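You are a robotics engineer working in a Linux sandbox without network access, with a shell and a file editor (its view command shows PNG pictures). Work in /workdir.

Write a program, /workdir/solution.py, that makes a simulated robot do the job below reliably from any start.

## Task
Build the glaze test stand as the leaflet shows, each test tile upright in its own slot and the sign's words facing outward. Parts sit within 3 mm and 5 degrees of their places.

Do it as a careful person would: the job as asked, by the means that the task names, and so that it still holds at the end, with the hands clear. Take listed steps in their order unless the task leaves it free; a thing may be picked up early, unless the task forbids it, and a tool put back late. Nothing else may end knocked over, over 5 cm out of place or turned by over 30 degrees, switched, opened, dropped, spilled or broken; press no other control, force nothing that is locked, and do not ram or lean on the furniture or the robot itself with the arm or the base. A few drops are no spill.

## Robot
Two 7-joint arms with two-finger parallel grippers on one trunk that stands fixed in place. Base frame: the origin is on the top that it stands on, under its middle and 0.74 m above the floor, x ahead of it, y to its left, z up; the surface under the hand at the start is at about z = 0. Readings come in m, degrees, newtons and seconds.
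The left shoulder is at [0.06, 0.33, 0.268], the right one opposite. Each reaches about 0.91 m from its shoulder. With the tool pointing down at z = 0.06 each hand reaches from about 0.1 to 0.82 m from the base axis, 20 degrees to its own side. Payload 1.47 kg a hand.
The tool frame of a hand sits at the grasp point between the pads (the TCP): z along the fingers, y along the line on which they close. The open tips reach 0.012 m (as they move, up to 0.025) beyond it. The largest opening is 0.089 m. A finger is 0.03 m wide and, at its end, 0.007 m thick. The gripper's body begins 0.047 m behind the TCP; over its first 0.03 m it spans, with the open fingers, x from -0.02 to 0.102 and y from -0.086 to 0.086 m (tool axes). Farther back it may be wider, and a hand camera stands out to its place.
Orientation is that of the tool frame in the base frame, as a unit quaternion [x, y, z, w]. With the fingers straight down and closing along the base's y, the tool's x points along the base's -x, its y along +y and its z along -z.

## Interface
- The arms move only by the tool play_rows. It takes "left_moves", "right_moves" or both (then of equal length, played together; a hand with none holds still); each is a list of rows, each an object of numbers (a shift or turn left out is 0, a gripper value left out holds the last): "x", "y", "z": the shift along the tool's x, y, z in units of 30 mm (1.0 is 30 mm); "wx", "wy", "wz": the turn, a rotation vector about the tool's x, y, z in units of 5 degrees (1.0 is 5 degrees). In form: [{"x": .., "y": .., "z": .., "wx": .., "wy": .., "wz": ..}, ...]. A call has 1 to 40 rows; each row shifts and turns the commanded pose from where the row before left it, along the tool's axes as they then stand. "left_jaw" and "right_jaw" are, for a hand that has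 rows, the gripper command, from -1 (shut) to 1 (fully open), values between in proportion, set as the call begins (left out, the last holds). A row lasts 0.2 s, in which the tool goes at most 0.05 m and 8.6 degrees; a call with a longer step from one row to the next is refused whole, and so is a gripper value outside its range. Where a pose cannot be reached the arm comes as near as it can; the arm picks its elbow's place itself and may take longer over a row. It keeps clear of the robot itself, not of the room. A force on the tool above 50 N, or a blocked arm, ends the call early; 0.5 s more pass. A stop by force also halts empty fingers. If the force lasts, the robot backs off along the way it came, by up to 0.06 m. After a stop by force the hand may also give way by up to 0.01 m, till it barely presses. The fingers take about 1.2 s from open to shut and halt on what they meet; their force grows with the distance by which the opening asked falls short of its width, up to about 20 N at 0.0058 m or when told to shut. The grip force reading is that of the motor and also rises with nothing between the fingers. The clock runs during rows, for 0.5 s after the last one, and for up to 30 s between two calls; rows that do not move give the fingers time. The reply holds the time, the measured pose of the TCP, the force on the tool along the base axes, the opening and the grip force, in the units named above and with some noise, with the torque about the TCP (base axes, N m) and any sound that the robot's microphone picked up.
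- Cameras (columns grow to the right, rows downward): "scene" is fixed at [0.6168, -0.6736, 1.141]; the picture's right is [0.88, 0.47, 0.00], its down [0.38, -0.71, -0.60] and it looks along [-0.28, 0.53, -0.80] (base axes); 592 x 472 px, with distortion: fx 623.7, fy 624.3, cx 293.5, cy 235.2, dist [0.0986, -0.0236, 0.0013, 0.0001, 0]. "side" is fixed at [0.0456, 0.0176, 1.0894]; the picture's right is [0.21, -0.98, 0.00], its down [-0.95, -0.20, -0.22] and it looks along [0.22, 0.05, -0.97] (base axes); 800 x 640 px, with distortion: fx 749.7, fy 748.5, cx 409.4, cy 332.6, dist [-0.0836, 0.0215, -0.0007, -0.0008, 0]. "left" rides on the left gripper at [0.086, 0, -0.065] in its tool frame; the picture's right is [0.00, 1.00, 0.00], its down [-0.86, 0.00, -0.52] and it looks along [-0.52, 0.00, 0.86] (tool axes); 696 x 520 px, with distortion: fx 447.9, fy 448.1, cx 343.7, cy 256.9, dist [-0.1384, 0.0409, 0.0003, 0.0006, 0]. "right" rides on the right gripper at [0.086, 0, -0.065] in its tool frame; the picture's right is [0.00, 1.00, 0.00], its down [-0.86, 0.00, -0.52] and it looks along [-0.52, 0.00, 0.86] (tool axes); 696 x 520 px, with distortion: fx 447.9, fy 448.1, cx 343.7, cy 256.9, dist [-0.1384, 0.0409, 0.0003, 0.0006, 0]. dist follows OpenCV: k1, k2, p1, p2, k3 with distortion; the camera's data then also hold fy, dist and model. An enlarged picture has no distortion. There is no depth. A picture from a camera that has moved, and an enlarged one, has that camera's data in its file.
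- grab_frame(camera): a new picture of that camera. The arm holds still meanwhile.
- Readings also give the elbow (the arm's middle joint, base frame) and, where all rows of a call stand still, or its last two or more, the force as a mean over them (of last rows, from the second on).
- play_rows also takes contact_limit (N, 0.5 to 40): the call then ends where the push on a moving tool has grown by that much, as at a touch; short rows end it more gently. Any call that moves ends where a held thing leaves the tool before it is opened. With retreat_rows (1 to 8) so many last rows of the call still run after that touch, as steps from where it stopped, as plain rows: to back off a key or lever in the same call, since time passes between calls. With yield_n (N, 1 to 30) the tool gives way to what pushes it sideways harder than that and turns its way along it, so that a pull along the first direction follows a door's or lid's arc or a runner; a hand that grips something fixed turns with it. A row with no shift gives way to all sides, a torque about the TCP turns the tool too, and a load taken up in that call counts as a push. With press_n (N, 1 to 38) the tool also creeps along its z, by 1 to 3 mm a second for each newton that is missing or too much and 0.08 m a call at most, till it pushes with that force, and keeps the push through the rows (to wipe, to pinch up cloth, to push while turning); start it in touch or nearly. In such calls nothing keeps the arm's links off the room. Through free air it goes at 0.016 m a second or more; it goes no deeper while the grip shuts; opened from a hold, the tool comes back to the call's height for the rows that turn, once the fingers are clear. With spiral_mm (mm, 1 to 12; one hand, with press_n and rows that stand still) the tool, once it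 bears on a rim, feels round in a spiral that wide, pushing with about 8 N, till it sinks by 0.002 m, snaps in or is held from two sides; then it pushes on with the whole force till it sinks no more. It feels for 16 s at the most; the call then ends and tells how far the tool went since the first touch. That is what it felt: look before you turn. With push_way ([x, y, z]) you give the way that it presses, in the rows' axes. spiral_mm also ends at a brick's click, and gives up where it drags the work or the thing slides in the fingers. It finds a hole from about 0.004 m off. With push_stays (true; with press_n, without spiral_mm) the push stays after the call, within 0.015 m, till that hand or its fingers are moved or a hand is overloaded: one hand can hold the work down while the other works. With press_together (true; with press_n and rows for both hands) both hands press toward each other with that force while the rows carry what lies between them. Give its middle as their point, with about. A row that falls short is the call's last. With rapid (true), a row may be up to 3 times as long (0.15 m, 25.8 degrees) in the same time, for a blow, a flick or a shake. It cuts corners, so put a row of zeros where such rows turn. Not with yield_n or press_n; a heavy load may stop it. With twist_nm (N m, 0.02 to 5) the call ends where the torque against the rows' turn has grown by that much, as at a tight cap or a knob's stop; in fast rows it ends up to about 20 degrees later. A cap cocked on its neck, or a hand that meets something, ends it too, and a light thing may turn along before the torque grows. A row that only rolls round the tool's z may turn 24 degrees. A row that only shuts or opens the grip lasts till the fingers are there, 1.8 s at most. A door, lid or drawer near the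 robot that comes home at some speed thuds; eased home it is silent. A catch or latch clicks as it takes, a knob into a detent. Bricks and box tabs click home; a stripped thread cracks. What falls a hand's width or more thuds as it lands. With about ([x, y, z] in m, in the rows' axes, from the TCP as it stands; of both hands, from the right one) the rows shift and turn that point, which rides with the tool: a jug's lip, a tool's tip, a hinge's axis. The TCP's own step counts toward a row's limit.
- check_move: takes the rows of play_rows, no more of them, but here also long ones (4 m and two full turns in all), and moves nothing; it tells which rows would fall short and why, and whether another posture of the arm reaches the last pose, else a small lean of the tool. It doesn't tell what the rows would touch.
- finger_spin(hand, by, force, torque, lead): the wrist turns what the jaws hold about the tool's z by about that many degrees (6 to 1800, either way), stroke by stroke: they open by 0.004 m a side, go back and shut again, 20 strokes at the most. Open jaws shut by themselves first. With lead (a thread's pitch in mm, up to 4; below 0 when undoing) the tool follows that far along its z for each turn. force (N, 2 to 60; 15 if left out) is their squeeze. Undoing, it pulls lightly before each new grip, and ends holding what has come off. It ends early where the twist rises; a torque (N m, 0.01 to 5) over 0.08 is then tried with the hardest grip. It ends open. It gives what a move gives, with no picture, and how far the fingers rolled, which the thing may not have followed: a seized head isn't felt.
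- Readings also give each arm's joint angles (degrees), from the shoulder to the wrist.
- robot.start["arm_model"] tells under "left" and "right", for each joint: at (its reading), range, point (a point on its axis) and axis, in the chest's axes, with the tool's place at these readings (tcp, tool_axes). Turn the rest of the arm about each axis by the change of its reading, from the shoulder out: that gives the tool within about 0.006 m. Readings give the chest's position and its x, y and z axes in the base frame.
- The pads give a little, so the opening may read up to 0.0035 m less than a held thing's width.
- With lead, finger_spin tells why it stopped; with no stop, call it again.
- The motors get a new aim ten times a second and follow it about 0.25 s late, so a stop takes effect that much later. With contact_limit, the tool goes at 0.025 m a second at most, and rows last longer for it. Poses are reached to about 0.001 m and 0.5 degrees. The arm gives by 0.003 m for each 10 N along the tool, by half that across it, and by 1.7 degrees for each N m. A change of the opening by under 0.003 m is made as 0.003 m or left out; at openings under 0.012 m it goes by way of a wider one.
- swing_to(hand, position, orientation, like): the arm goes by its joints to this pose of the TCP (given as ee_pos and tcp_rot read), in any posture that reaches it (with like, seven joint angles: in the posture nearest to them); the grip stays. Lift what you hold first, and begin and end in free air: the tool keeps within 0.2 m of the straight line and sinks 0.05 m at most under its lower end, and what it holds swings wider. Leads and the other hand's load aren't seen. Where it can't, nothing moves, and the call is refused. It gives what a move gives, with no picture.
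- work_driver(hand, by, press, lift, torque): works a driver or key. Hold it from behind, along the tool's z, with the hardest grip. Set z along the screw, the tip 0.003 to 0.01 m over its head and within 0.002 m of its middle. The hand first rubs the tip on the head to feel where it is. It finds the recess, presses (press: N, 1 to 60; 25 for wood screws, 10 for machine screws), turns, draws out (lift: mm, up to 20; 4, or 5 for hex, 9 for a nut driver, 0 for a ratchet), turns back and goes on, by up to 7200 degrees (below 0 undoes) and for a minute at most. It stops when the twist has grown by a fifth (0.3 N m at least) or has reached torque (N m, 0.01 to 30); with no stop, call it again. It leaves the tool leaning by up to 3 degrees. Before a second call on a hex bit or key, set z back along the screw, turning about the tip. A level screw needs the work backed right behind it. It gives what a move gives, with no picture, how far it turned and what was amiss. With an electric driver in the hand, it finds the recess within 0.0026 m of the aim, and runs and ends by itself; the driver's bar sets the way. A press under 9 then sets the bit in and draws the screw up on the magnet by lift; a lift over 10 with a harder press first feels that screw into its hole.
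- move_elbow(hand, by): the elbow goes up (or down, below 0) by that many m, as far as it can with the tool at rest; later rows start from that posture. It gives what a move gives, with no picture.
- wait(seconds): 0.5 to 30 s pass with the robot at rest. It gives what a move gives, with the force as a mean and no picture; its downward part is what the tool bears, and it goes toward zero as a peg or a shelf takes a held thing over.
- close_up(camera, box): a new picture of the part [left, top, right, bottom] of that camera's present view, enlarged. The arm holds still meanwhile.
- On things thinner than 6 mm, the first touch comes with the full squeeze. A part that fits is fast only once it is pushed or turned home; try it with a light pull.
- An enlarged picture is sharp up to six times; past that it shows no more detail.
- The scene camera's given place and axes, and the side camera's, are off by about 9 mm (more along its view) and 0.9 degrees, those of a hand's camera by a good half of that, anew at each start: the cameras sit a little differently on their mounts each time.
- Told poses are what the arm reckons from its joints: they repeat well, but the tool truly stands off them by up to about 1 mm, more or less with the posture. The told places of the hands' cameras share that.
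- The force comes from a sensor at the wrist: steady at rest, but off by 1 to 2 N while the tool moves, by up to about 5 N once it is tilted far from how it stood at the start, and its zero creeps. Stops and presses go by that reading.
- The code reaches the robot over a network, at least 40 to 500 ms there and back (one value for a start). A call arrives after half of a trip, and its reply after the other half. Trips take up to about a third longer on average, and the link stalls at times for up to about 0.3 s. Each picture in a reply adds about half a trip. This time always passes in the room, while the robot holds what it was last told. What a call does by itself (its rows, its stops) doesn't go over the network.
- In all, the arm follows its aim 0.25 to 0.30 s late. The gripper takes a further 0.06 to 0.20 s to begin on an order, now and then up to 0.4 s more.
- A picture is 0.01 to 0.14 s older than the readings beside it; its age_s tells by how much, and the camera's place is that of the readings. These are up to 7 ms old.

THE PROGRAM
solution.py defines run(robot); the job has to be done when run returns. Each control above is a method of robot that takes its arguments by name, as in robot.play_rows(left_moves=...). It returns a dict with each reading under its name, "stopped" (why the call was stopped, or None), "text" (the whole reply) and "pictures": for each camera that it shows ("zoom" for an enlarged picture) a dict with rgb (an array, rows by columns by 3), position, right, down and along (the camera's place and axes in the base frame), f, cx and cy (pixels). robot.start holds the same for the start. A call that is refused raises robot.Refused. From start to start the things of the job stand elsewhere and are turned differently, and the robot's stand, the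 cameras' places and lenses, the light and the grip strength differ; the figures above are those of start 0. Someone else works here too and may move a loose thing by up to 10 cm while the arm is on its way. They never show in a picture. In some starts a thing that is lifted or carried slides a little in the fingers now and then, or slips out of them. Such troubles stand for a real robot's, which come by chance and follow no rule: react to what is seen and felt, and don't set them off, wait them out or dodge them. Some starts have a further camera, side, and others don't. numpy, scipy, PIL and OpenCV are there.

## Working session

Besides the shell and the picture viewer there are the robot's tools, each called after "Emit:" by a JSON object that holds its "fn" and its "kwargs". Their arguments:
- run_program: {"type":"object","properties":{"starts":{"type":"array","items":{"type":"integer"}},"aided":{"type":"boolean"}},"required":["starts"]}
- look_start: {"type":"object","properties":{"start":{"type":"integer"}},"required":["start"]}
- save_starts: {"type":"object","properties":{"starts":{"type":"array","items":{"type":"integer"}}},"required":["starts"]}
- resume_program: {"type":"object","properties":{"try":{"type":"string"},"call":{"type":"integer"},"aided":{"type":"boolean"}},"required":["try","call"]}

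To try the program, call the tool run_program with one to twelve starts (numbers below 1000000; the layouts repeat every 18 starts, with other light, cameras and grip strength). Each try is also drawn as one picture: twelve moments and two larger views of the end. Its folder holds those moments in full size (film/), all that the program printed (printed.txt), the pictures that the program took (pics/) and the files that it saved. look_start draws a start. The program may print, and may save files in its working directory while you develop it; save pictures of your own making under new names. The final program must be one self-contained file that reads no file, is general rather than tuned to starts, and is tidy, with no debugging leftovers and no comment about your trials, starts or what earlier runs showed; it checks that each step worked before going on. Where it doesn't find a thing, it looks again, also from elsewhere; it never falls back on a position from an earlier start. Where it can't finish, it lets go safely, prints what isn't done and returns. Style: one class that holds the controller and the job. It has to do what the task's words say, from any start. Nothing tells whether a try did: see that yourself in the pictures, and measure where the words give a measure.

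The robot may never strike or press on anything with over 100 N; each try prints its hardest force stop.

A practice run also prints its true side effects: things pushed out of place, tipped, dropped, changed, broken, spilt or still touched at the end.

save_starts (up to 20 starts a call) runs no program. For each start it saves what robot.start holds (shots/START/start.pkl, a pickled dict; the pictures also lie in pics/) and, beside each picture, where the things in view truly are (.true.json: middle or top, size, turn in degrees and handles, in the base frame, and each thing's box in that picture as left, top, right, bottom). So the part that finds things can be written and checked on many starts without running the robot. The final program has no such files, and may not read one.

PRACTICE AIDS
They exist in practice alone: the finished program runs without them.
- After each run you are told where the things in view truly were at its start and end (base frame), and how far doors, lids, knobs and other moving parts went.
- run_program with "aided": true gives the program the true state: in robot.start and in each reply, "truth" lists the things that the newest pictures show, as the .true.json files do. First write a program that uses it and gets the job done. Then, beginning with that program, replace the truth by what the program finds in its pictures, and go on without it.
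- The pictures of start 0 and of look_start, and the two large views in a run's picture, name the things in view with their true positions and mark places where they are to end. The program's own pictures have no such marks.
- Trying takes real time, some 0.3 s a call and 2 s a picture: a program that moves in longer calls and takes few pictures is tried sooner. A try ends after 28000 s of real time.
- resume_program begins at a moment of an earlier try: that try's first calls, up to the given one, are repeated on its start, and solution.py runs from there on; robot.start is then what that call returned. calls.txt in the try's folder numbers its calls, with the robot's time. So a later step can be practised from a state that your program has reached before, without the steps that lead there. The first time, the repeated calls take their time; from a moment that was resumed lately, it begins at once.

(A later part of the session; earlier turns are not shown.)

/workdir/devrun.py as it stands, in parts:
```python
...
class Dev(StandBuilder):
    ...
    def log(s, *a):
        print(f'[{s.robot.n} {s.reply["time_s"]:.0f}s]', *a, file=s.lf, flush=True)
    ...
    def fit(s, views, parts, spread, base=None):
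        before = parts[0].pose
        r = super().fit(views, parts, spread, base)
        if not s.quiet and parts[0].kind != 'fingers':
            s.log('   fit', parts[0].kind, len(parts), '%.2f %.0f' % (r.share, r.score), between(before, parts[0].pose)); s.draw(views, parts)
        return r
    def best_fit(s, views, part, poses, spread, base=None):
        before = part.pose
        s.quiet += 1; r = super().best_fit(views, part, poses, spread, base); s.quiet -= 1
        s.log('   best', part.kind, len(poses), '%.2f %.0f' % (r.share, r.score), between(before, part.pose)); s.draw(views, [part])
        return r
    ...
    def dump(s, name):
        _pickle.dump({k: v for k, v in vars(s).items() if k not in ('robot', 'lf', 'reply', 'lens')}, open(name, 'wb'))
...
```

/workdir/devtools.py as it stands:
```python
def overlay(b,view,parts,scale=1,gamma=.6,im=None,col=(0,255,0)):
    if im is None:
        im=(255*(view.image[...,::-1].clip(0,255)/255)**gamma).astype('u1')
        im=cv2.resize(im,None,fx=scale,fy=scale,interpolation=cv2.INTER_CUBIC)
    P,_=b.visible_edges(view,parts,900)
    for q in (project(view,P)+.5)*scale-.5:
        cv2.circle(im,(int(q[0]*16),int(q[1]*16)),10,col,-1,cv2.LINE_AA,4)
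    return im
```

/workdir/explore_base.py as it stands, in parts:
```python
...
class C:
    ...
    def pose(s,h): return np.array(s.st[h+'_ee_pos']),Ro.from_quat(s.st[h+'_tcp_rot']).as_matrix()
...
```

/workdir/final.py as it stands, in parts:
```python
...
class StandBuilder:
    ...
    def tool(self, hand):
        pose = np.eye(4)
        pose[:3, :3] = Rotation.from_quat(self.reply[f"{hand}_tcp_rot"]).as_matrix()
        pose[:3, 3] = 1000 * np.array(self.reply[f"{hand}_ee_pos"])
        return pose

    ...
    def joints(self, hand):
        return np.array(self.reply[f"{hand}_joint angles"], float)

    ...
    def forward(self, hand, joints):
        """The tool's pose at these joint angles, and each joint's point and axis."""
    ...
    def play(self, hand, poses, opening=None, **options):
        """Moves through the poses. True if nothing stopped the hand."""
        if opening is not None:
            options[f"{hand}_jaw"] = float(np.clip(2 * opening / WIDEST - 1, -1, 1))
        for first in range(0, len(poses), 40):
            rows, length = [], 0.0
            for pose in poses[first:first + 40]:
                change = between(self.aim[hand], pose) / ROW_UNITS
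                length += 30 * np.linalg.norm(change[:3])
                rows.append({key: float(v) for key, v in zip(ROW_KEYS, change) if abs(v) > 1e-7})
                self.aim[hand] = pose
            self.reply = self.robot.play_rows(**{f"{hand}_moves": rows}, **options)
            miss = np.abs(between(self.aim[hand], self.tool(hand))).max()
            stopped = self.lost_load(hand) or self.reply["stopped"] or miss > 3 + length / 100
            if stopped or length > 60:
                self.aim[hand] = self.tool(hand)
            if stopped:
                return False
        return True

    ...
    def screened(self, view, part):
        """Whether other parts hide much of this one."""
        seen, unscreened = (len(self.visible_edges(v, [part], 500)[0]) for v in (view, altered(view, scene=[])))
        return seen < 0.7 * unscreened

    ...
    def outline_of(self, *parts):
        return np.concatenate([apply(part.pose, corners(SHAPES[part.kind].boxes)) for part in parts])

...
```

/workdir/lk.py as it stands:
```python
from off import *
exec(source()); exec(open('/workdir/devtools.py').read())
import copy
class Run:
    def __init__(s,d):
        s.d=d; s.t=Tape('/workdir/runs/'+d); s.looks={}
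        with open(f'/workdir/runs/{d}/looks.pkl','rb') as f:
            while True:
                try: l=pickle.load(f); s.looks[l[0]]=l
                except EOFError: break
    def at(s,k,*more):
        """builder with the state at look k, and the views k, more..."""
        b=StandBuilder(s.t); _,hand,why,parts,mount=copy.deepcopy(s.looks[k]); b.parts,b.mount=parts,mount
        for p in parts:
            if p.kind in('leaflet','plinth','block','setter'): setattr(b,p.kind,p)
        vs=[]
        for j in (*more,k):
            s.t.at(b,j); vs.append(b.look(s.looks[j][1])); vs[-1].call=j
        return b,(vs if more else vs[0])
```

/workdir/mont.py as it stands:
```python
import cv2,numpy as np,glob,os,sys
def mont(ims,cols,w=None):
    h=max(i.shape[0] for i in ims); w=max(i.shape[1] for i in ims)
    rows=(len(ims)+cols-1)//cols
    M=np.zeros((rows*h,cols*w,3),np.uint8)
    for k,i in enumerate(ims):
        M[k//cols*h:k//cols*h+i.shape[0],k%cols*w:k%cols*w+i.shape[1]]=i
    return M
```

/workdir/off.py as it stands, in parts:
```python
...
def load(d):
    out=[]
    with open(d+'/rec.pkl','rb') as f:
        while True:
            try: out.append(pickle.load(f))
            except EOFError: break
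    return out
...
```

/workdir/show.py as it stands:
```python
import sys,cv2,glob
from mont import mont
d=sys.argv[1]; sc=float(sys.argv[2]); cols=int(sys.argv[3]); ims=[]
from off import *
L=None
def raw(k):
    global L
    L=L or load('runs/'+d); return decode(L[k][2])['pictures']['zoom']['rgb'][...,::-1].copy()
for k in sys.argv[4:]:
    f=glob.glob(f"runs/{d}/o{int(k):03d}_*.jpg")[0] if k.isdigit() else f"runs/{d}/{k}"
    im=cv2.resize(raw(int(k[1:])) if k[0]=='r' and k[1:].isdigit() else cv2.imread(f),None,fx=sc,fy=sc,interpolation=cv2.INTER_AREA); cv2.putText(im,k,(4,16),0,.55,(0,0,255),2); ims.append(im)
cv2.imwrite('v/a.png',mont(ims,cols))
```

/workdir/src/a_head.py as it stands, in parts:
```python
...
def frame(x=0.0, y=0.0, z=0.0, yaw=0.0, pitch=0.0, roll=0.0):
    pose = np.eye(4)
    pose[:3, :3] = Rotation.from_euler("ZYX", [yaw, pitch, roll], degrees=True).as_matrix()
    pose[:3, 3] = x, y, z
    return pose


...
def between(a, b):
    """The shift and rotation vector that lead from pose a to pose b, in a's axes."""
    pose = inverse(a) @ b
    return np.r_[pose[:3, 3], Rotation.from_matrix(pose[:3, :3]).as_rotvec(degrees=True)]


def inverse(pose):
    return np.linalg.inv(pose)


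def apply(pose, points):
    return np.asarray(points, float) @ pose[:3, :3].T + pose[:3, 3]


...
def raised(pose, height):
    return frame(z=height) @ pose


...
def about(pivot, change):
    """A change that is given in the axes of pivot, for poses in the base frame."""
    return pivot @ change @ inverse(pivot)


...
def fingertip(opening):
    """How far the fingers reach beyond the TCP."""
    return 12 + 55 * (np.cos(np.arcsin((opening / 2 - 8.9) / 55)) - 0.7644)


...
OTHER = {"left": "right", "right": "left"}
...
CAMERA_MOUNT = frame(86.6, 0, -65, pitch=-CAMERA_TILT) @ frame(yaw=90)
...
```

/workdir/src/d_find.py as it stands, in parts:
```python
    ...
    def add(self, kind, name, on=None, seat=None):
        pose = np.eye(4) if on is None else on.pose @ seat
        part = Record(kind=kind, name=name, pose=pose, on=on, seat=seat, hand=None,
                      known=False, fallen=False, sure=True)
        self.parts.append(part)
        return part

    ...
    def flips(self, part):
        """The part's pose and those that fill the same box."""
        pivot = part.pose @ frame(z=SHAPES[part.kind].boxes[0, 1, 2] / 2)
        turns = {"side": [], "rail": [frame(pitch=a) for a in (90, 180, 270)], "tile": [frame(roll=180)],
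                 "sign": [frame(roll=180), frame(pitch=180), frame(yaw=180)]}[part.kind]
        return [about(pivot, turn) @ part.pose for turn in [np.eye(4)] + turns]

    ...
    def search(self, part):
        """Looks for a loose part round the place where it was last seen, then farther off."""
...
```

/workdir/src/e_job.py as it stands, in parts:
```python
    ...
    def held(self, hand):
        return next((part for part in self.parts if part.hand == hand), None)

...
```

```bash
cd /workdir && cat off.py; python3 - <<'E'
from off import *
import glob,re,collections
rows=[]
for d in sorted(glob.glob('runs/01[3-9]_start*')):
    try: L=load(d)
    except Exception as e: continue
    for k,(n,kw,r) in enumerate(L):
        t=r.get('text','')
        m=re.search(r'hand out of reach.*?\((.*?)\)\n',t,re.S)
        if m and n=='play_rows':
            h='left' if 'left_moves' in kw else 'right'
            print(d[5:],k,h[0],np.round(np.array(r[h+'_ee_pos'])*1000),np.round(r[h+'_joint angles']).astype(int),'|',m.group(1)[:100].replace('\n',' '))
E
```

```text
import pickle,time,glob,json,sys,numpy as np,cv2
from mont import mont
np.set_printoptions(suppress=True,precision=2,linewidth=200)
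def source(names=('a_head','b_arm','c_see','d_find','e_job')):
    import os
    return ''.join(open(f'/workdir/src/{n}.py').read() for n in names if os.path.exists(f'/workdir/src/{n}.py'))
def load(d):
    out=[]
    with open(d+'/rec.pkl','rb') as f:
        while True:
            try: out.append(pickle.load(f))
            except EOFError: break
    return out
def decode(rep):
    rep=dict(rep)
    if 'pictures' in rep: rep['pictures']={k:{**p,'rgb':cv2.imdecode(p['rgb'],1)} for k,p in rep['pictures'].items()}
    return rep
class Tape:
    class Refused(Exception): pass
    def __init__(s,d): s.L=load(d); s.start=decode(s.L[0][2]); s.pics=[k for k,l in enumerate(s.L) if l[0]=='close_up']; s.queue=[]
    def close_up(s,camera,box): return decode(s.L[s.queue.pop(0)][2])
    def at(s,b,*ks):
        s.queue=list(ks); b.reply=[l[2] for l in s.L[:ks[0]] if 'left_ee_pos' in l[2]][-1]
def truth(start):
    T={}
    for f in glob.glob(f'/workdir/shots/{start%18}/pics/*.true.json'):
        for t in json.load(open(f))['things']: T[(t['name'],tuple(t['centre']))]=t
    return list(T.values())
014_start2 153 l [ 226. -225.  213.] [ 45  26  36  90 -16  69 -90] | row 26: the arm would meet the other arm; short by 0.04 m and 0.0 degrees
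014_start2 155 l [ 226. -225.  214.] [ 45  26  36  90 -16  69 -90] | row 4: the arm would meet the other arm; short by 0.004 m and 0.0 degrees
014_start2 157 l [ 226. -225.  214.] [ 44  26  36  90 -16  69 -90] | row 4: the arm would meet the other arm; short by 0.004 m and 0.0 degrees
014_start3 95 r [214. 215. 150.] [-53 -44 111  98  44  70  47] | row 19: the arm would meet the other arm; short by 0.007 m and 0.0 degrees
014_start3 96 r [214. 216. 149.] [-53 -44 112  98  44  70  47] | row 1: the arm would meet the other arm; short by 0.022 m and 0.0 degrees
014_start3 97 r [214. 216. 149.] [-53 -44 112  98  44  70  47] | row 1: the arm would meet the other arm; short by 0.023 m and 0.0 degrees
015_start2 176 l [ 245. -201.  296.] [ 23  31  66  83 -28  85 -74] | row 36: the arm would meet the other arm; short by 0.039 m and 5.0 degrees
015_start2 178 l [ 211. -214.  336.] [ 36  25  52  76 -19  88   3] | row 11: the arm would meet the other arm; short by 0.002 m and 5.0 degrees
015_start2 179 l [ 210. -215.  332.] [ 35  25  53  78 -20  86  -2] | row 2: the arm would meet the other arm; short by 0.006 m and 7.0 degrees
015_start2 180 l [ 210. -215.  332.] [ 35  25  53  78 -20  86  -2] | row 1: the arm would meet the other arm; short by 0.004 m and 7.0 degrees
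015_start2 181 l [ 210. -215.  332.] [ 35  25  53  78 -20  86  -2] | row 1: the arm would meet the other arm; short by 0.006 m and 6.0 degrees
015_start3 92 r [240. 243. 238.] [ 42  32  43  80 -22  77  87] | row 39: the arm would meet the other arm; short by 0.035 m and 0.0 degrees
015_start3 103 l [ 333. -117.  385.] [ 54  49  49  20 -46 136 -20] | row 13: the arm is stretched; short by 0.023 m and 4.0 degrees
015_start4 33 r [293. 265. 212.] [ 37  47  54  68 -36  82 -70] | row 22: the arm would meet the other arm; short by 0.014 m and 3.0 degrees
015_start6 297 r [247. 236. 323.] [ 58  27  21  67  -9  88 -38] | row 10: the arm would meet the other arm; short by 0.007 m and 2.0 degrees
015_start6 299 r [239. 255. 326.] [ 61  32  20  59 -10  91 -29] | row 2: the arm would meet the other arm; short by 0.018 m and 6.0 degrees
015_start6 300 r [239. 255. 326.] [ 61  31  20  59 -10  91 -29] | row 1: the arm would meet the other arm; short by 0.021 m and 7.0 degrees
015_start6 301 r [238. 255. 326.] [ 61  31  20  59 -10  91 -29] | row 1: the arm would meet the other arm; short by 0.021 m and 7.0 degrees
015_start6 302 r [239. 255. 326.] [ 61  31  20  59 -10  91 -29] | row 1: the arm would meet the other arm; short by 0.021 m and 7.0 degrees
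015_start7 32 l [ 397. -256.  270.] [  54   55   25   29  -20   98 -101] | row 40: the arm is stretched; short by 0.03 m and 4.0 degrees
015_start9 33 l [ 378. -269.  263.] [ 54  61  44  23 -38 102 -88] | row 1: the arm is stretched; short by 0.028 m and 3.0 degrees
018_start2 890 r [264. 257. 169.] [-73 -26 140 107  27  36 -17] | row 11: the arm would meet the other arm; short by 0.02 m and 7.0 degrees
018_start2 891 r [264. 257. 169.] [-73 -26 140 107  27  36 -17] | row 1: the arm would meet the other arm; short by 0.003 m and 7.0 degrees
018_start2 892 r [264. 257. 169.] [-73 -26 140 107  27  36 -17] | row 1: the arm would meet the other arm; short by 0.016 m and 6.0 degrees
018_start2 893 r [264. 257. 169.] [-73 -26 140 107  27  36 -17] | row 1: the arm would meet the other arm; short by 0.003 m and 7.0 degrees
018_start2 894 r [264. 257. 169.] [-73 -26 140 107  27  36 -17] | row 1: the arm would meet the other arm; short by 0.016 m and 6.0 degrees
018_start2 895 r [264. 257. 169.] [-73 -26 140 107  27  36 -17] | row 1: the arm would meet the other arm; short by 0.003 m and 7.0 degrees
018_start2 896 r [264. 257. 169.] [-73 -26 140 107  27  36 -17] | row 1: the arm would meet the other arm; short by 0.016 m and 6.0 degrees
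018_start2 897 r [264. 257. 169.] [-73 -26 140 107  27  36 -17] | row 1: the arm would meet the other arm; short by 0.003 m and 7.0 degrees
018_start2 898 r [264. 257. 169.] [-73 -26 140 107  27  36 -17] | row 1: the arm would meet the other arm; short by 0.016 m and 6.0 degrees
018_start2 899 r [264. 257. 169.] [-73 -26 140 107  27  36 -17] | row 1: the arm would meet the other arm; short by 0.003 m and 7.0 degrees
018_start2 900 r [264. 257. 169.] [-73 -26 140 107  27  36 -17] | row 1: the arm would meet the other arm; short by 0.016 m and 6.0 degrees
018_start2 901 r [264. 257. 169.] [-73 -26 140 107  27  36 -17] | row 1: the arm would meet the other arm; short by 0.003 m and 7.0 degrees
018_start2 902 r [264. 257. 169.] [-73 -26 140 107  27  36 -17] | row 1: the arm would meet the other arm; short by 0.016 m and 6.0 degrees
018_start2 903 r [264. 257. 169.] [-73 -26 140 107  27  36 -17] | row 1: the arm would meet the other arm; short by 0.003 m and 7.0 degrees
018_start2 904 r [264. 257. 169.] [-73 -26 140 107  27  36 -17] | row 1: the arm would meet the other arm; short by 0.016 m and 6.0 degrees
018_start2 905 r [264. 257. 169.] [-73 -26 140 107  27  36 -17] | row 1: the arm would meet the other arm; short by 0.003 m and 7.0 degrees
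018_start2 906 r [264. 257. 169.] [-73 -26 140 107  27  36 -17] | row 1: the arm would meet the other arm; short by 0.016 m and 6.0 degrees
018_start2 907 r [264. 257. 169.] [-73 -26 140 107  27  36 -17] | row 1: the arm would meet the other arm; short by 0.003 m and 7.0 degrees
018_start2 908 r [264. 257. 169.] [-73 -26 140 107  27  36 -17] | row 1: the arm would meet the other arm; short by 0.016 m and 6.0 degrees
018_start2 909 r [264. 257. 169.] [-73 -26 140 107  27  36 -17] | row 1: the arm would meet the other arm; short by 0.003 m and 7.0 degrees
018_start2 910 r [264. 257. 169.] [-73 -26 140 107  27  36 -17] | row 1: the arm would meet the other arm; short by 0.016 m and 6.0 degrees
018_start2 911 r [264. 257. 169.] [-73 -26 140 107  27  36 -17] | row 1: the arm would meet the other arm; short by 0.003 m and 7.0 degrees
018_start2 912 r [264. 257. 169.] [-73 -26 140 107  27  36 -17] | row 1: the arm would meet the other arm; short by 0.016 m and 6.0 degrees
018_start2 913 r [264. 257. 169.] [-73 -26 140 107  27  36 -17] | row 1: the arm would meet the other arm; short by 0.003 m and 7.0 degrees
018_start3 102 l [ 320. -131.  368.] [ 58  46  24  26 -26 131 -23] | row 13: the arm is stretched; short by 0.011 m and 2.0 degrees
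018_start3 195 r [ 180. -371.   96.] [ -6 -34  10 171  -8  72 -21] | row 9: the arm would meet the robot's body; short by 0.006 m and 0.0 degrees
018_start3 198 r [ 180. -372.   96.] [ -7 -34  11 171  -8  72 -21] | row 9: the arm would meet the robot's body; short by 0.006 m and 0.0 degrees
018_start3 654 l [ 192. -159.  157.] [ 22  20  58 115 -20  56  -1] | row 1: the arm would meet the other arm; short by 0.006 m and 0.0 degrees
019_start10 220 l [ 428. -247.  229.] [  50   59   23   29  -17   95 -111] | row 40: the arm is stretched; short by 0.021 m and 3.0 degrees
019_start16 487 l [ 272. -200.  248.] [ 32  25  45  89 -18  74 -69] | row 36: the arm would meet the other arm; short by 0.028 m and 0.0 degrees
019_start16 488 l [ 271. -199.  248.] [ 32  25  45  89 -18  74 -70] | row 1: the arm would meet the other arm; short by 0.007 m and 7.0 degrees
019_start3 223 r [ 179. -372.   96.] [-30 -40  38 171   8  72 -36] | row 8: the arm would meet the robot's body; short by 0.006 m and 0.0 degrees
019_start3 226 r [ 180. -371.   96.] [-30 -40  38 171   8  72 -36] | row 9: the arm would meet the robot's body; short by 0.006 m and 0.0 degrees
019_start3 337 l [ 279. -250.  169.] [ 41  36  35  83 -13  66 -77] | row 5: the arm would meet the other arm; short by 0.008 m and 0.0 degrees
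019_start4 348 r [268. 236. 145.] [ 33  40  49  89 -31  65 -58] | row 11: the arm would meet the other arm; short by 0.007 m and 8.0 degrees
019_start4 350 r [268. 236. 145.] [ 56  31  17  90  -9  60 -71] | row 1: the arm would meet the other arm; short by 0.015 m and 0.0 degrees
019_start4 351 r [268. 236. 145.] [ 56  31  17  90  -9  60 -71] | row 1: the arm would meet the other arm; short by 0.039 m and 0.0 degrees
019_start4 352 l [326. 326. 274.] [-14 -44  10 145   9  78 -99] | row 15: the arm would meet the other arm; short by 0.02 m and 6.0 degrees
019_start4 354 r [269. 236. 160.] [ 56  30  17  89  -8  62 -71] | row 1: the arm would meet the other arm; short by 0.038 m and 4.0 degrees
019_start4 355 r [270. 234. 254.] [ 55  27  19  77  -7  77 -72] | row 3: the arm would meet the other arm; short by 0.011 m and 0.0 degrees
019_start4 367 r [276. 262. 163.] [ 37  46  50  76 -32  74 -91] | row 40: the arm would meet the other arm; short by 0.021 m and 3.0 degrees
019_start4 368 r [276. 263. 163.] [ 37  46  49  76 -32  74 -91] | row 1: the arm would meet the other arm; short by 0.015 m and 2.0 degrees
```

```bash
cd /workdir && cat > t_crowd.py <<'E'
from off import *
import glob,re
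from scipy.spatial.transform import Rotation as R
ok=[];bad=[]
for d in sorted(glob.glob('runs/01[4-9]_start*')):
    try: L=load(d)
    except Exception as e: continue
    for k,(n,kw,r) in enumerate(L):
        if n!='play_rows' or 'text' not in r: continue
        h='left' if 'left_moves' in kw else 'right'; o='right' if h=='left' else 'left'
        if abs(r[o+'_ee_pos'][1])<0.6: continue
        p=np.array(r[h+'_ee_pos'])*1000; M=R.from_quat(r[h+'_tcp_rot']).as_matrix()
        sh=np.array([60,330 if o=='left' else -330])
        c=p+M@[110,0,-100]; w=p+M@[0,0,-150]
        row=(np.linalg.norm(c[:2]-sh),c[2],np.linalg.norm(w[:2]-sh),np.linalg.norm(p[:2]-sh))
        (bad if 'meet the other' in r['text'] else ok).append((*row,d[5:],k))
seen=set()
for b in bad:
    key=tuple(np.round(np.array(b[:4])/4))
    if key not in seen: seen.add(key); print('bad',np.round(b[:4]),b[4:])
for b in sorted(ok)[:25]: print('ok',np.round(b[:4]),b[4:])
E
python3 t_crowd.py
```

```text
bad [125. 395. 225. 225.] ('015_start2', 176)
bad [165. 437. 192. 191.] ('015_start2', 178)
bad [153. 434. 190. 189.] ('015_start2', 179)
bad [303. 338. 199. 200.] ('015_start3', 92)
bad [135. 312. 242. 242.] ('015_start4', 33)
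bad [142. 423. 209. 209.] ('015_start6', 297)
bad [151. 426. 194. 194.] ('015_start6', 299)
bad [150. 426. 194. 194.] ('015_start6', 300)
bad [228. 300. 222. 217.] ('018_start2', 890)
bad [146. 257. 216. 216.] ('018_start3', 654)
bad [138. 348. 248. 249.] ('019_start16', 487)
bad [139. 284. 254. 233.] ('019_start3', 337)
bad [123. 247. 231. 228.] ('019_start4', 348)
bad [128. 268. 233. 226.] ('019_start4', 367)
ok [126. 435. 226. 226.] ('015_start2', 177)
ok [129. 310. 231. 243.] ('017_start0', 32)
ok [131. 308. 232. 245.] ('017_start0', 33)
ok [141. 321. 250. 250.] ('015_start8', 33)
ok [143. 258. 183. 184.] ('015_start9', 329)
ok [144. 426. 212. 212.] ('015_start6', 298)
ok [145. 177. 183. 183.] ('015_start9', 331)
ok [145. 248. 216. 216.] ('018_start3', 652)
ok [145. 155. 184. 184.] ('015_start9', 333)
ok [146. 155. 184. 184.] ('015_start9', 334)
ok [146. 181. 185. 184.] ('015_start9', 335)
ok [146. 210. 184. 184.] ('015_start9', 336)
ok [148. 336. 248. 247.] ('015_start5', 35)
ok [148. 284. 214. 193.] ('019_start2', 335)
ok [148. 320. 248. 247.] ('015_start5', 33)
ok [149. 246. 222. 223.] ('018_start6', 894)
ok [149. 261. 222. 223.] ('018_start6', 896)
ok [149. 220. 216. 194.] ('019_start2', 343)
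ok [150. 204. 216. 194.] ('019_start2', 341)
ok [150. 179. 216. 194.] ('019_start2', 339)
ok [150. 179. 216. 194.] ('019_start2', 340)
ok [150. 214. 216. 193.] ('019_start2', 337)
ok [150. 242. 254. 254.] ('019_start6', 391)
ok [152. 245. 255. 256.] ('019_start3', 399)
ok [152. 272. 256. 255.] ('019_start6', 394)
```

```bash
cd /workdir && cat t_grip.py; cat ed.py; python3 - <<'E'
from lk import *
R=Run('019_start16'); b,v=R.at(302)
T,P,A=b.forward('right',b.joints('right')); print(apply(inverse(T),P))
E
```

```text
from lk import *
rows=[]
for d in sys.argv[1:]:
    R=Run(d); last=None
    for k,l in R.looks.items():
        why=l[2]
        if why[0] not in('measure','place'): continue
        b,v=R.at(k); part=b.held(l[1])
        pads=v.tool@frame(z=fingertip(part.width)-9); held=part.pose
        kept=b.best_fit([v],part,[held],(0.7,.3,.3,.2,.3,.2),pads)
        mid=b.best_fit([v],part,[held],(2.5,.3,3,.2,4,.3),pads)
        fits=[b.best_fit([v],part,[about(pads,frame(pitch=p))@held],(2.5,.3,3,.2,4,.3),pads) for p in range(-40,41,10)]
        D=lambda f:between(pads,f.pose@inverse(held)@pads)[[0,2,4]]
        rows.append((d,k,part.kind,why[0],part.pose[2,3],[(f.share,f.count,*D(f)) for f in [kept,mid]+fits]))
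pickle.dump(rows,open('/tmp/grip_%s.pkl'%sys.argv[1],'wb'))
def sub(f,a,b):
    f=f if '.' in f else f'/workdir/src/{f}.py'
    s=open(f).read(); assert s.count(a)==1,(f,a,s.count(a)); open(f,'w').write(s.replace(a,b))
def cut(f,a,z,b):
    f=f if '.' in f else f'/workdir/src/{f}.py'
    s=open(f).read(); i=s.index(a); j=s.index(z,i+1) if z else len(s); open(f,'w').write(s[:i]+b+s[j:])
[[ 236.46 -201.58 -146.22]
 [ 236.46 -201.58 -146.22]
 [ 320.79 -270.3  -418.32]
 [ 283.82 -238.61 -437.74]
 [  58.31  -48.87 -246.78]
 [  58.31  -48.87 -246.78]
 [  -0.01   -0.07 -149.8 ]]
```

```bash
cd /workdir && cat > t_grip2.py <<'E'
from lk import *
rows=[]
for d in sys.argv[2:]:
    R=Run(d)
    for k,l in R.looks.items():
        why=l[2]
        if why[0] not in('measure','place','hand_over'): continue
        b,v=R.at(k); part=b.held(l[1])
        if part is None or part.kind=='sign' or b.screened(v,part): continue
        pads=v.tool@frame(z=fingertip(part.width)-9); held=part.pose
        fits=[b.best_fit([v],part,[raised(held,-z)],(2.5,.3,3,.2,4,.3),pads) for z in (0,9,18,27)]
        D=lambda f:between(pads,f.pose@inverse(held)@pads)[[0,2,4]]
        rows.append((d,k,part.kind,why[0],[(f.share,f.count,f.score,*D(f)) for f in fits]))
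pickle.dump(rows,open('/tmp/grip2_%s.pkl'%sys.argv[1],'wb'))
E
(OMP_NUM_THREADS=1 python3 t_grip2.py a 019_start{16,2,3,4,6} & OMP_NUM_THREADS=1 python3 t_grip2.py b 019_start{8,10,11,13,17}; wait) 2>&1 | tail -3
python3 - <<'E'
import pickle,numpy as np
np.set_printoptions(suppress=True,precision=2,linewidth=200)
rows=sum([pickle.load(open(f'/tmp/grip2_{x}.pkl','rb')) for x in 'ab'],[])
print(len(rows))
for d,k,kind,why,f in rows:
    f=np.array(f); j=f[:,2].argmax()
    if j and np.abs(f[j,3:]-f[0,3:]).max()>2 and not (d=='019_start16' and 320<k<392): print(d,k,kind,why,f[0],f[j])
E
```

```text
387
019_start16 306 tile measure [ 0.79 45.   19.94  3.29  0.55 -7.39] [ 0.83 58.   27.77  2.98 11.77  3.67]
019_start16 310 tile measure [ 0.8  48.   21.8  -2.6  -0.56  6.36] [ 0.9  61.   33.46 -0.22 11.7  10.73]
019_start16 314 tile measure [ 0.75 46.   18.31  1.99  0.6  -4.89] [ 0.87 58.   30.07  2.02 12.46  5.39]
019_start16 318 tile measure [ 0.77 47.   19.53 -0.78 -1.19  1.74] [ 0.89 63.   33.79  0.12 12.07  9.97]
019_start2 178 tile measure [ 0.85 60.   30.22  1.99  6.32  3.28] [ 0.91 60.   33.82  3.58  5.36 -0.42]
019_start3 120 rail measure [  0.19  99.   -15.6   -2.27   4.08   1.64] [ 0.29 96.   -6.02  8.56 10.75  0.88]
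019_start8 69 side measure [ 0.46 63.    6.75 -0.04 -1.64  0.73] [ 0.56 65.   13.68 -0.23 28.86  5.09]
```

```bash
cd /workdir && python3 - <<'E'
import pickle,numpy as np
np.set_printoptions(suppress=True,precision=2,linewidth=200)
rows=sum([pickle.load(open(f'/tmp/grip2_{x}.pkl','rb')) for x in 'ab'],[])
for d,k,kind,why,f in rows:
    if d=='019_start16' and k in(302,306): print(np.array(f))
sh=np.array([f[0][0] for d,k,kind,why,f in rows if kind=='tile' and not (d=='019_start16' and 300<k<392)]); print(np.percentile(sh,[0,1,5,10,25,50]))
for kind_ in ('side','rail'):
    sh=np.array([f[0][0] for d,k,kind,why,f in rows if kind==kind_]); print(kind_,np.percentile(sh,[0,1,5,10,25,50]))
from lk import *
R=Run('019_start16'); b,v=R.at(302); part=b.held('right'); held=part.pose
pads=v.tool@frame(z=fingertip(part.width)-9); ims=[]
for z in (0,9,18):
    f=b.best_fit([v],part,[raised(held,-z)],(2.5,.3,3,.2,4,.3),pads); ims.append(overlay(b,v,[part],1)[100:520,180:520])
cv2.imwrite('v/a.png',np.hstack(ims))
E
```

```text
[[ 0.87 58.   29.95  2.82  7.96 -0.4 ]
 [ 0.86 58.   29.83  2.78  8.02 -0.36]
 [ 0.73 58.   22.27  1.31  6.99  3.96]
 [ 0.45 67.    6.81  9.14 32.57  4.72]]
[[ 0.79 45.   19.94  3.29  0.55 -7.39]
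 [ 0.83 58.   27.77  2.98 11.77  3.67]
 [ 0.64 62.   18.25  3.59 15.27  5.  ]
 [ 0.51 63.    9.77  6.79 27.79 -1.45]]
[0.7  0.76 0.81 0.83 0.87 0.91]
side [0.46 0.64 0.72 0.75 0.77 0.8 ]
rail [0.19 0.73 0.78 0.81 0.84 0.88]
```

View /workdir/v/a.png

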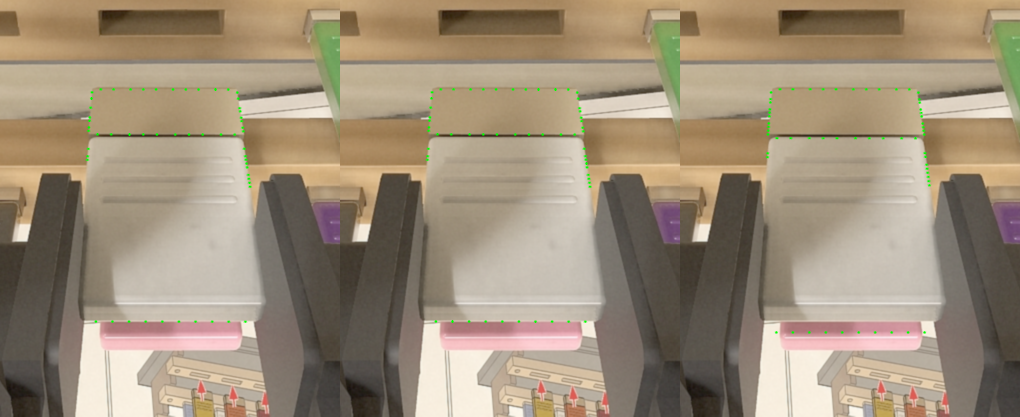

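```bash
cd /workdir && ./L 019_start8 66 80 170; python3 - <<'E'
from lk import *
R=Run('019_start8'); print([(k,l[2][0]) for k,l in R.looks.items() if 66<k<100])
E
python3 show.py 019_start8 0.6 3 r69 r73 73
```

```text
[66 171s] HELD side ('place', 'plinth', 'left', 10, array([13.21, -0. , 62.6 ]), 0, 3.0, 3.0) 0.0s
[69 174s] fit side 1 0.46 7 [ 0.55 0.1 1.46 0.21 -0.74 0.04]
[69 174s] measure False [ -0.57 -12.37 52.2 -0.3 -0.08 0.04]
[69 174s] RESULT side held
[73 183s] best side 22 0.28 -4 [-33.4 0. 49.52 -0. 79.86 -0. ]
[74 189s] SHOWN side False
[78 196s] best side 22 0.28 -4 [-34.3 -0. 51.12 0. 80.94 -0. ]
[79 202s] SHOWN side False
[(69, 'measure'), (73, 'show'), (78, 'show'), (83, 'show'), (88, 'show'), (93, 'show')]
```

View /workdir/v/a.png

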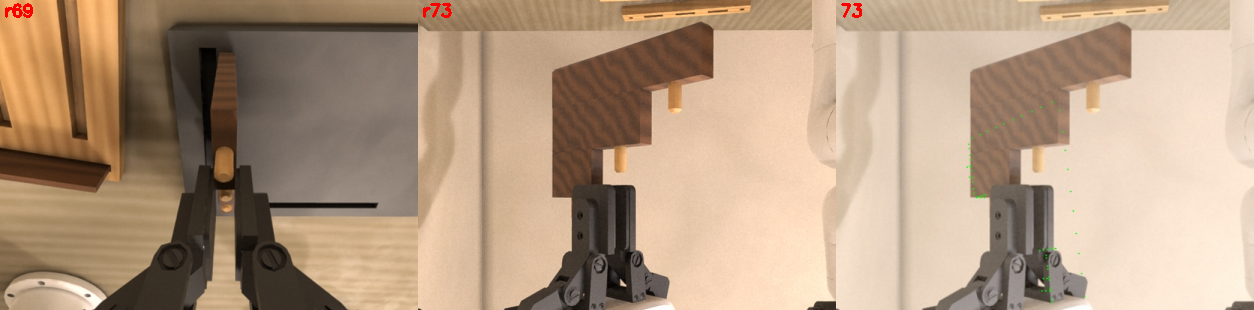

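```bash
cd /workdir && cat > t_show.py <<'E'
from lk import *
ims=[]
for d in sorted(glob.glob('runs/01[89]_start*')):
    d=d[5:]
    try: R=Run(d)
    except Exception as e: continue
    n=0
    for k,l in R.looks.items():
        if l[2][0]!='show': continue
        n+=1
        if n>2: break
        b,v=R.at(k); part=b.held(OTHER[l[1]]); pads=b.pads(part); held=b.tool(part.hand)@part.grip
        t=time.time()
        deep=apply(inverse(pads),b.outline_of(part))[:,2].min()
        poses=[about(pads,frame(z=z,pitch=p))@q for p in range(-75,76,15) for z in np.arange(0,-deep+5,12) for q in (b.flips(part) if part.kind=='sign' else [held])]
        f=b.best_fit([v],part,poses,(5,0,5,0,6,0),pads)
        print(d,k,part.kind,len(poses),'%.2f %.0f'%(f.share,f.score),between(pads,f.pose@inverse(held)@pads),'%.1fs'%(time.time()-t))
        im=cv2.resize(overlay(b,v,[part],1),None,fx=.45,fy=.45,interpolation=cv2.INTER_AREA); cv2.putText(im,f'{d} {k}',(4,14),0,.45,(0,0,255),1); ims.append(im)
cv2.imwrite('v/a.png',mont(ims,5))
E
python3 t_show.py
```

```text
018_start6 798 sign 176 0.72 18 [ 66.7    0.1   16.66   0.   179.97  -0.  ] 8.7s
018_start6 802 sign 176 0.82 19 [ 45.22   0.2  -15.    95.65  -0.   152.48] 9.0s
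019_start11 355 sign 88 0.63 14 [-0.98 -0.1   0.5  -0.   -2.81  0.  ] 4.5s
019_start13 363 sign 88 0.66 16 [-0.48 -0.1   0.78 -0.   -2.6   0.11] 4.1s
019_start3 124 rail 66 0.52 20 [ 9.94  0.   29.04 -0.   26.5   0.  ] 4.1s
019_start4 391 sign 88 0.77 17 [ -57.22   -0.1    -0.58    0.5     0.   -180.  ] 4.7s
019_start4 397 sign 88 0.66 16 [-1.47  0.    0.34  0.    3.02  0.11] 4.7s
019_start8 73 side 55 0.72 62 [-0.61  0.   41.2   0.   -0.15  0.  ] 3.4s
019_start8 78 side 55 0.71 61 [-0.66  0.   41.36  0.   -0.14  0.  ] 3.3s
```

View /workdir/v/a.png

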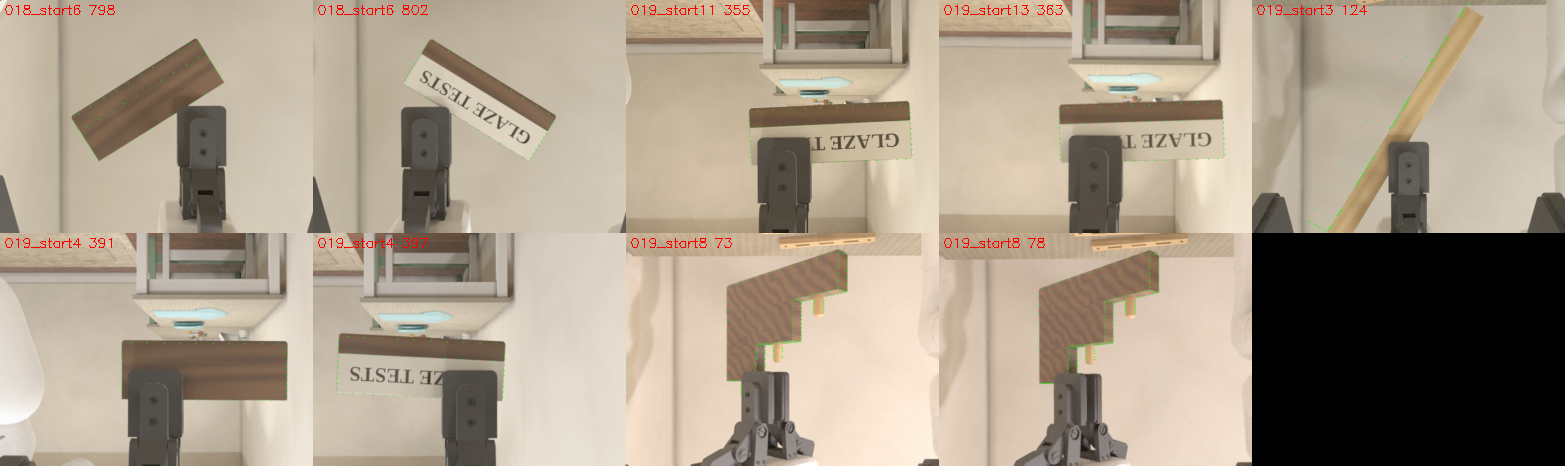

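```bash
cd /workdir && ./L 019_start10 186 214 150 | grep -v "fit plinth\|fit setter\|fit rail"; ./L 019_start3 124 125; python3 show.py 019_start10 0.5 4 195 197 199 201
```

```text
[186 457s] fit tile 1 0.82 24 [-1.11 -0.71 0.86 -0.64 1.49 0.21]
[186 457s] RESULT pink tile seated
[186 457s] DONE pink tile
[186 457s] PLAN black tile ('place', 'rail', 'right', 34, array([12.91, 0. , 54.61]), 32, 3.0, 2.36) 0.3s
[188 462s] fit tile 1 0.80 22 [0.09 0.08 0. 0. 0. 0.02]
[190 465s] fit tile 1 0.89 18 [-0.03 0.05 -0. 0. 0. -0.24]
[192 471s] jaw 0 34.0 [0.2, 0.8, 0.8] [-17.9 -11.8 31.7 159.5 15.2 62.9 2.6]
[193 474s] HELD black tile ('place', 'rail', 'right', 34, array([13.03, -0. , 54.5 ]), 32, 3.0, 3.0) 0.0s
[196 478s] fit tile 1 0.82 25 [ 2.19 -0.19 -0.2 -0.13 -7.67 -0.06]
[196 478s] measure True [ 3.61 -0.31 51.56 0.23 -7.83 -0.31]
[198 482s] fit tile 1 0.86 29 [-0.18 -0.07 -0.37 -0.1 -3.15 -0.05]
[198 482s] measure True [ 0.36 0.19 15.04 -0.32 -3.23 0.07]
[199 486s] STOP right stopped in row [-7.61 -0.66 -9.56 0.14 -0.35 -0.14] [-0.2, 1.2, 1.6] 8 
[201 489s] RESULT black tile jam
[201 489s] HELD black tile ('lay_down', '', 'right', 34, array([21.11, 0.08, 52.06]), 40, 3.0, 3.0) 2.0s
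[205 503s] STOP right stopped in row [-4.63 -0.67 -6.39 0.07 0.12 0.13] [0.0, 0.1, 1.6] 4 
[206 504s] jaw 41 40.9 [0.2, 0.1, 0.6] [-28.7 21.7 22.2 126.8 19.1 68.3 26.8]
[207 507s] LAID black tile [ 386.26 -265.34 -0.2 ]
[213 526s] sight tile 22 0.61 88 [ 406.6 -284.89 3.87] [-1. 0.01 0.02]
[124 309s] best rail 22 0.87 16 [ -0. -5.81 -7.57 -26.67 0. -0. ]
[125 315s] SHOWN rail True
[125 315s] HELD rail ('hand_over', '', 'left', 28, array([ -0.2 , -24.61, 31.51]), 0, 3.0, 2.58) 2.2sTraceback (most recent call last):
  File "/workdir/show.py", line 10, in <module>
    f=glob.glob(f"runs/{d}/o{int(k):03d}_*.jpg")[0] if k.isdigit() else f"runs/{d}/{k}"
      ~~~~~~~~~~~~~~~~~~~~~~~~~~~~~~~~~~~~~~~~~~^^^
IndexError: list index out of range
```

View /workdir/v/a.png

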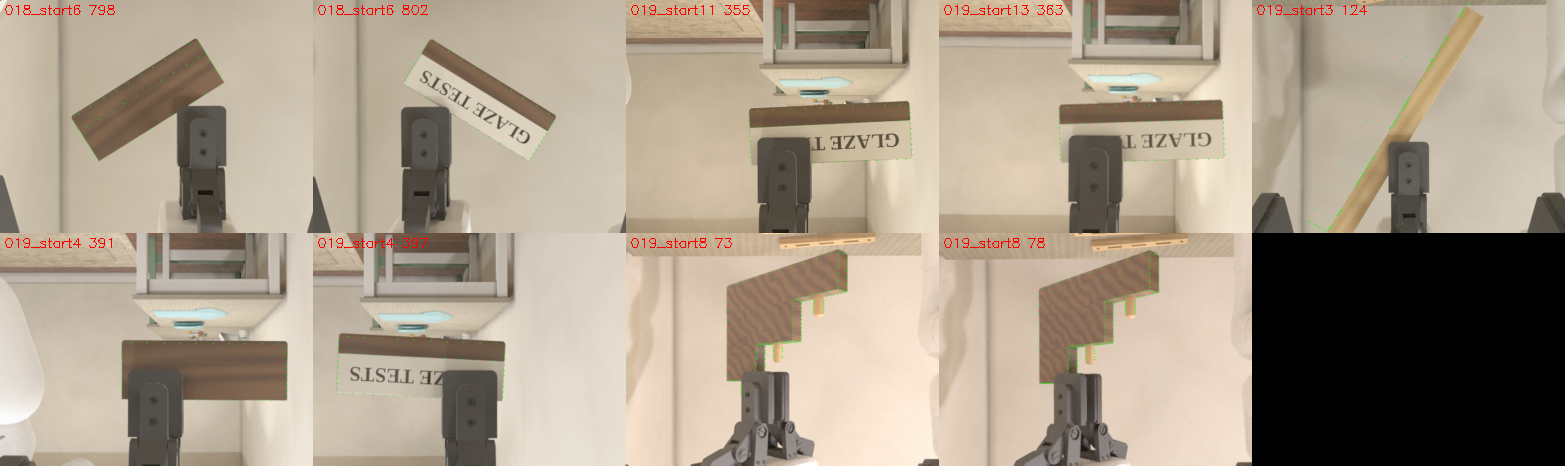

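```bash
cd /workdir && python3 show.py 019_start10 0.6 3 196 198 r200
```

```text
(no output)
```

View /workdir/v/a.png

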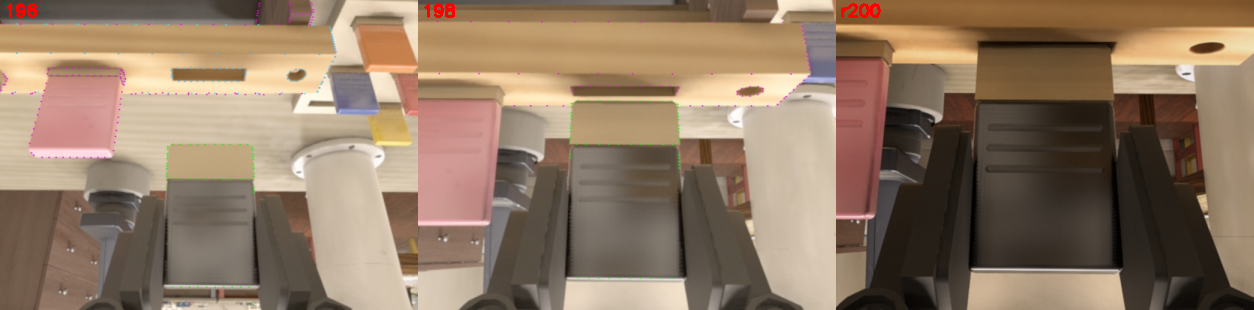

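```bash
cd /workdir && cat > t_jam.py <<'E'
from lk import *
import re
rows=[]
for d in sorted(glob.glob('runs/01[6-9]_start*')):
    try:
        looks={}
        with open(d+'/looks.pkl','rb') as f:
            while True:
                try: l=pickle.load(f); looks[l[0]]=l
                except EOFError: break
    except Exception: continue
    res=[(int(m[1]),m[2],m[3]) for m in re.finditer(r'\[(\d+) \d+s\] RESULT (.*) (\w+)\n',open(d+'/log.txt').read())]
    for k,name,r in res:
        ks=[j for j,l in looks.items() if j<=k and j>k-12 and l[2][0]=='measure']
        if not ks or r not in('jam','seated'): continue
        l=looks[ks[-1]]; p=[p for p in l[3] if p.hand==l[1]]
        if not p: continue
        p=p[0]; eye=(inverse(p.grip)@CAMERA_MOUNT)[:3,3]
        rows.append((p.kind,np.degrees(np.arctan2(np.hypot(*eye[:2]),eye[2])),r=='jam',d[5:],k))
import collections
for kind in('tile','side','rail','sign'):
    c=collections.defaultdict(list)
    for r in rows:
        if r[0]==kind: c[int(r[1]//10)*10].append(r[2])
    print(kind,{a:f'{sum(v)}/{len(v)}' for a,v in sorted(c.items())})
print([(r[0],round(r[1]),r[3],r[4]) for r in rows if r[2] and r[3]>='019'])
E
python3 t_jam.py
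```

```text
tile {0: '1/1', 10: '6/9', 20: '1/23', 30: '32/98', 40: '0/20', 50: '0/18', 60: '2/5'}
side {30: '1/34', 40: '0/2'}
rail {0: '0/1', 20: '0/1', 30: '0/1', 40: '2/36', 50: '0/10', 60: '0/3', 70: '0/1'}
sign {10: '1/1', 20: '7/11', 30: '1/2', 40: '0/12', 50: '1/1', 70: '0/1'}
[('tile', 69, '019_start10', 201), ('sign', 28, '019_start11', 351), ('sign', 28, '019_start13', 359), ('side', 38, '019_start16', 75), ('rail', 43, '019_start2', 114), ('tile', 25, '019_start2', 316), ('rail', 42, '019_start6', 144)]
```

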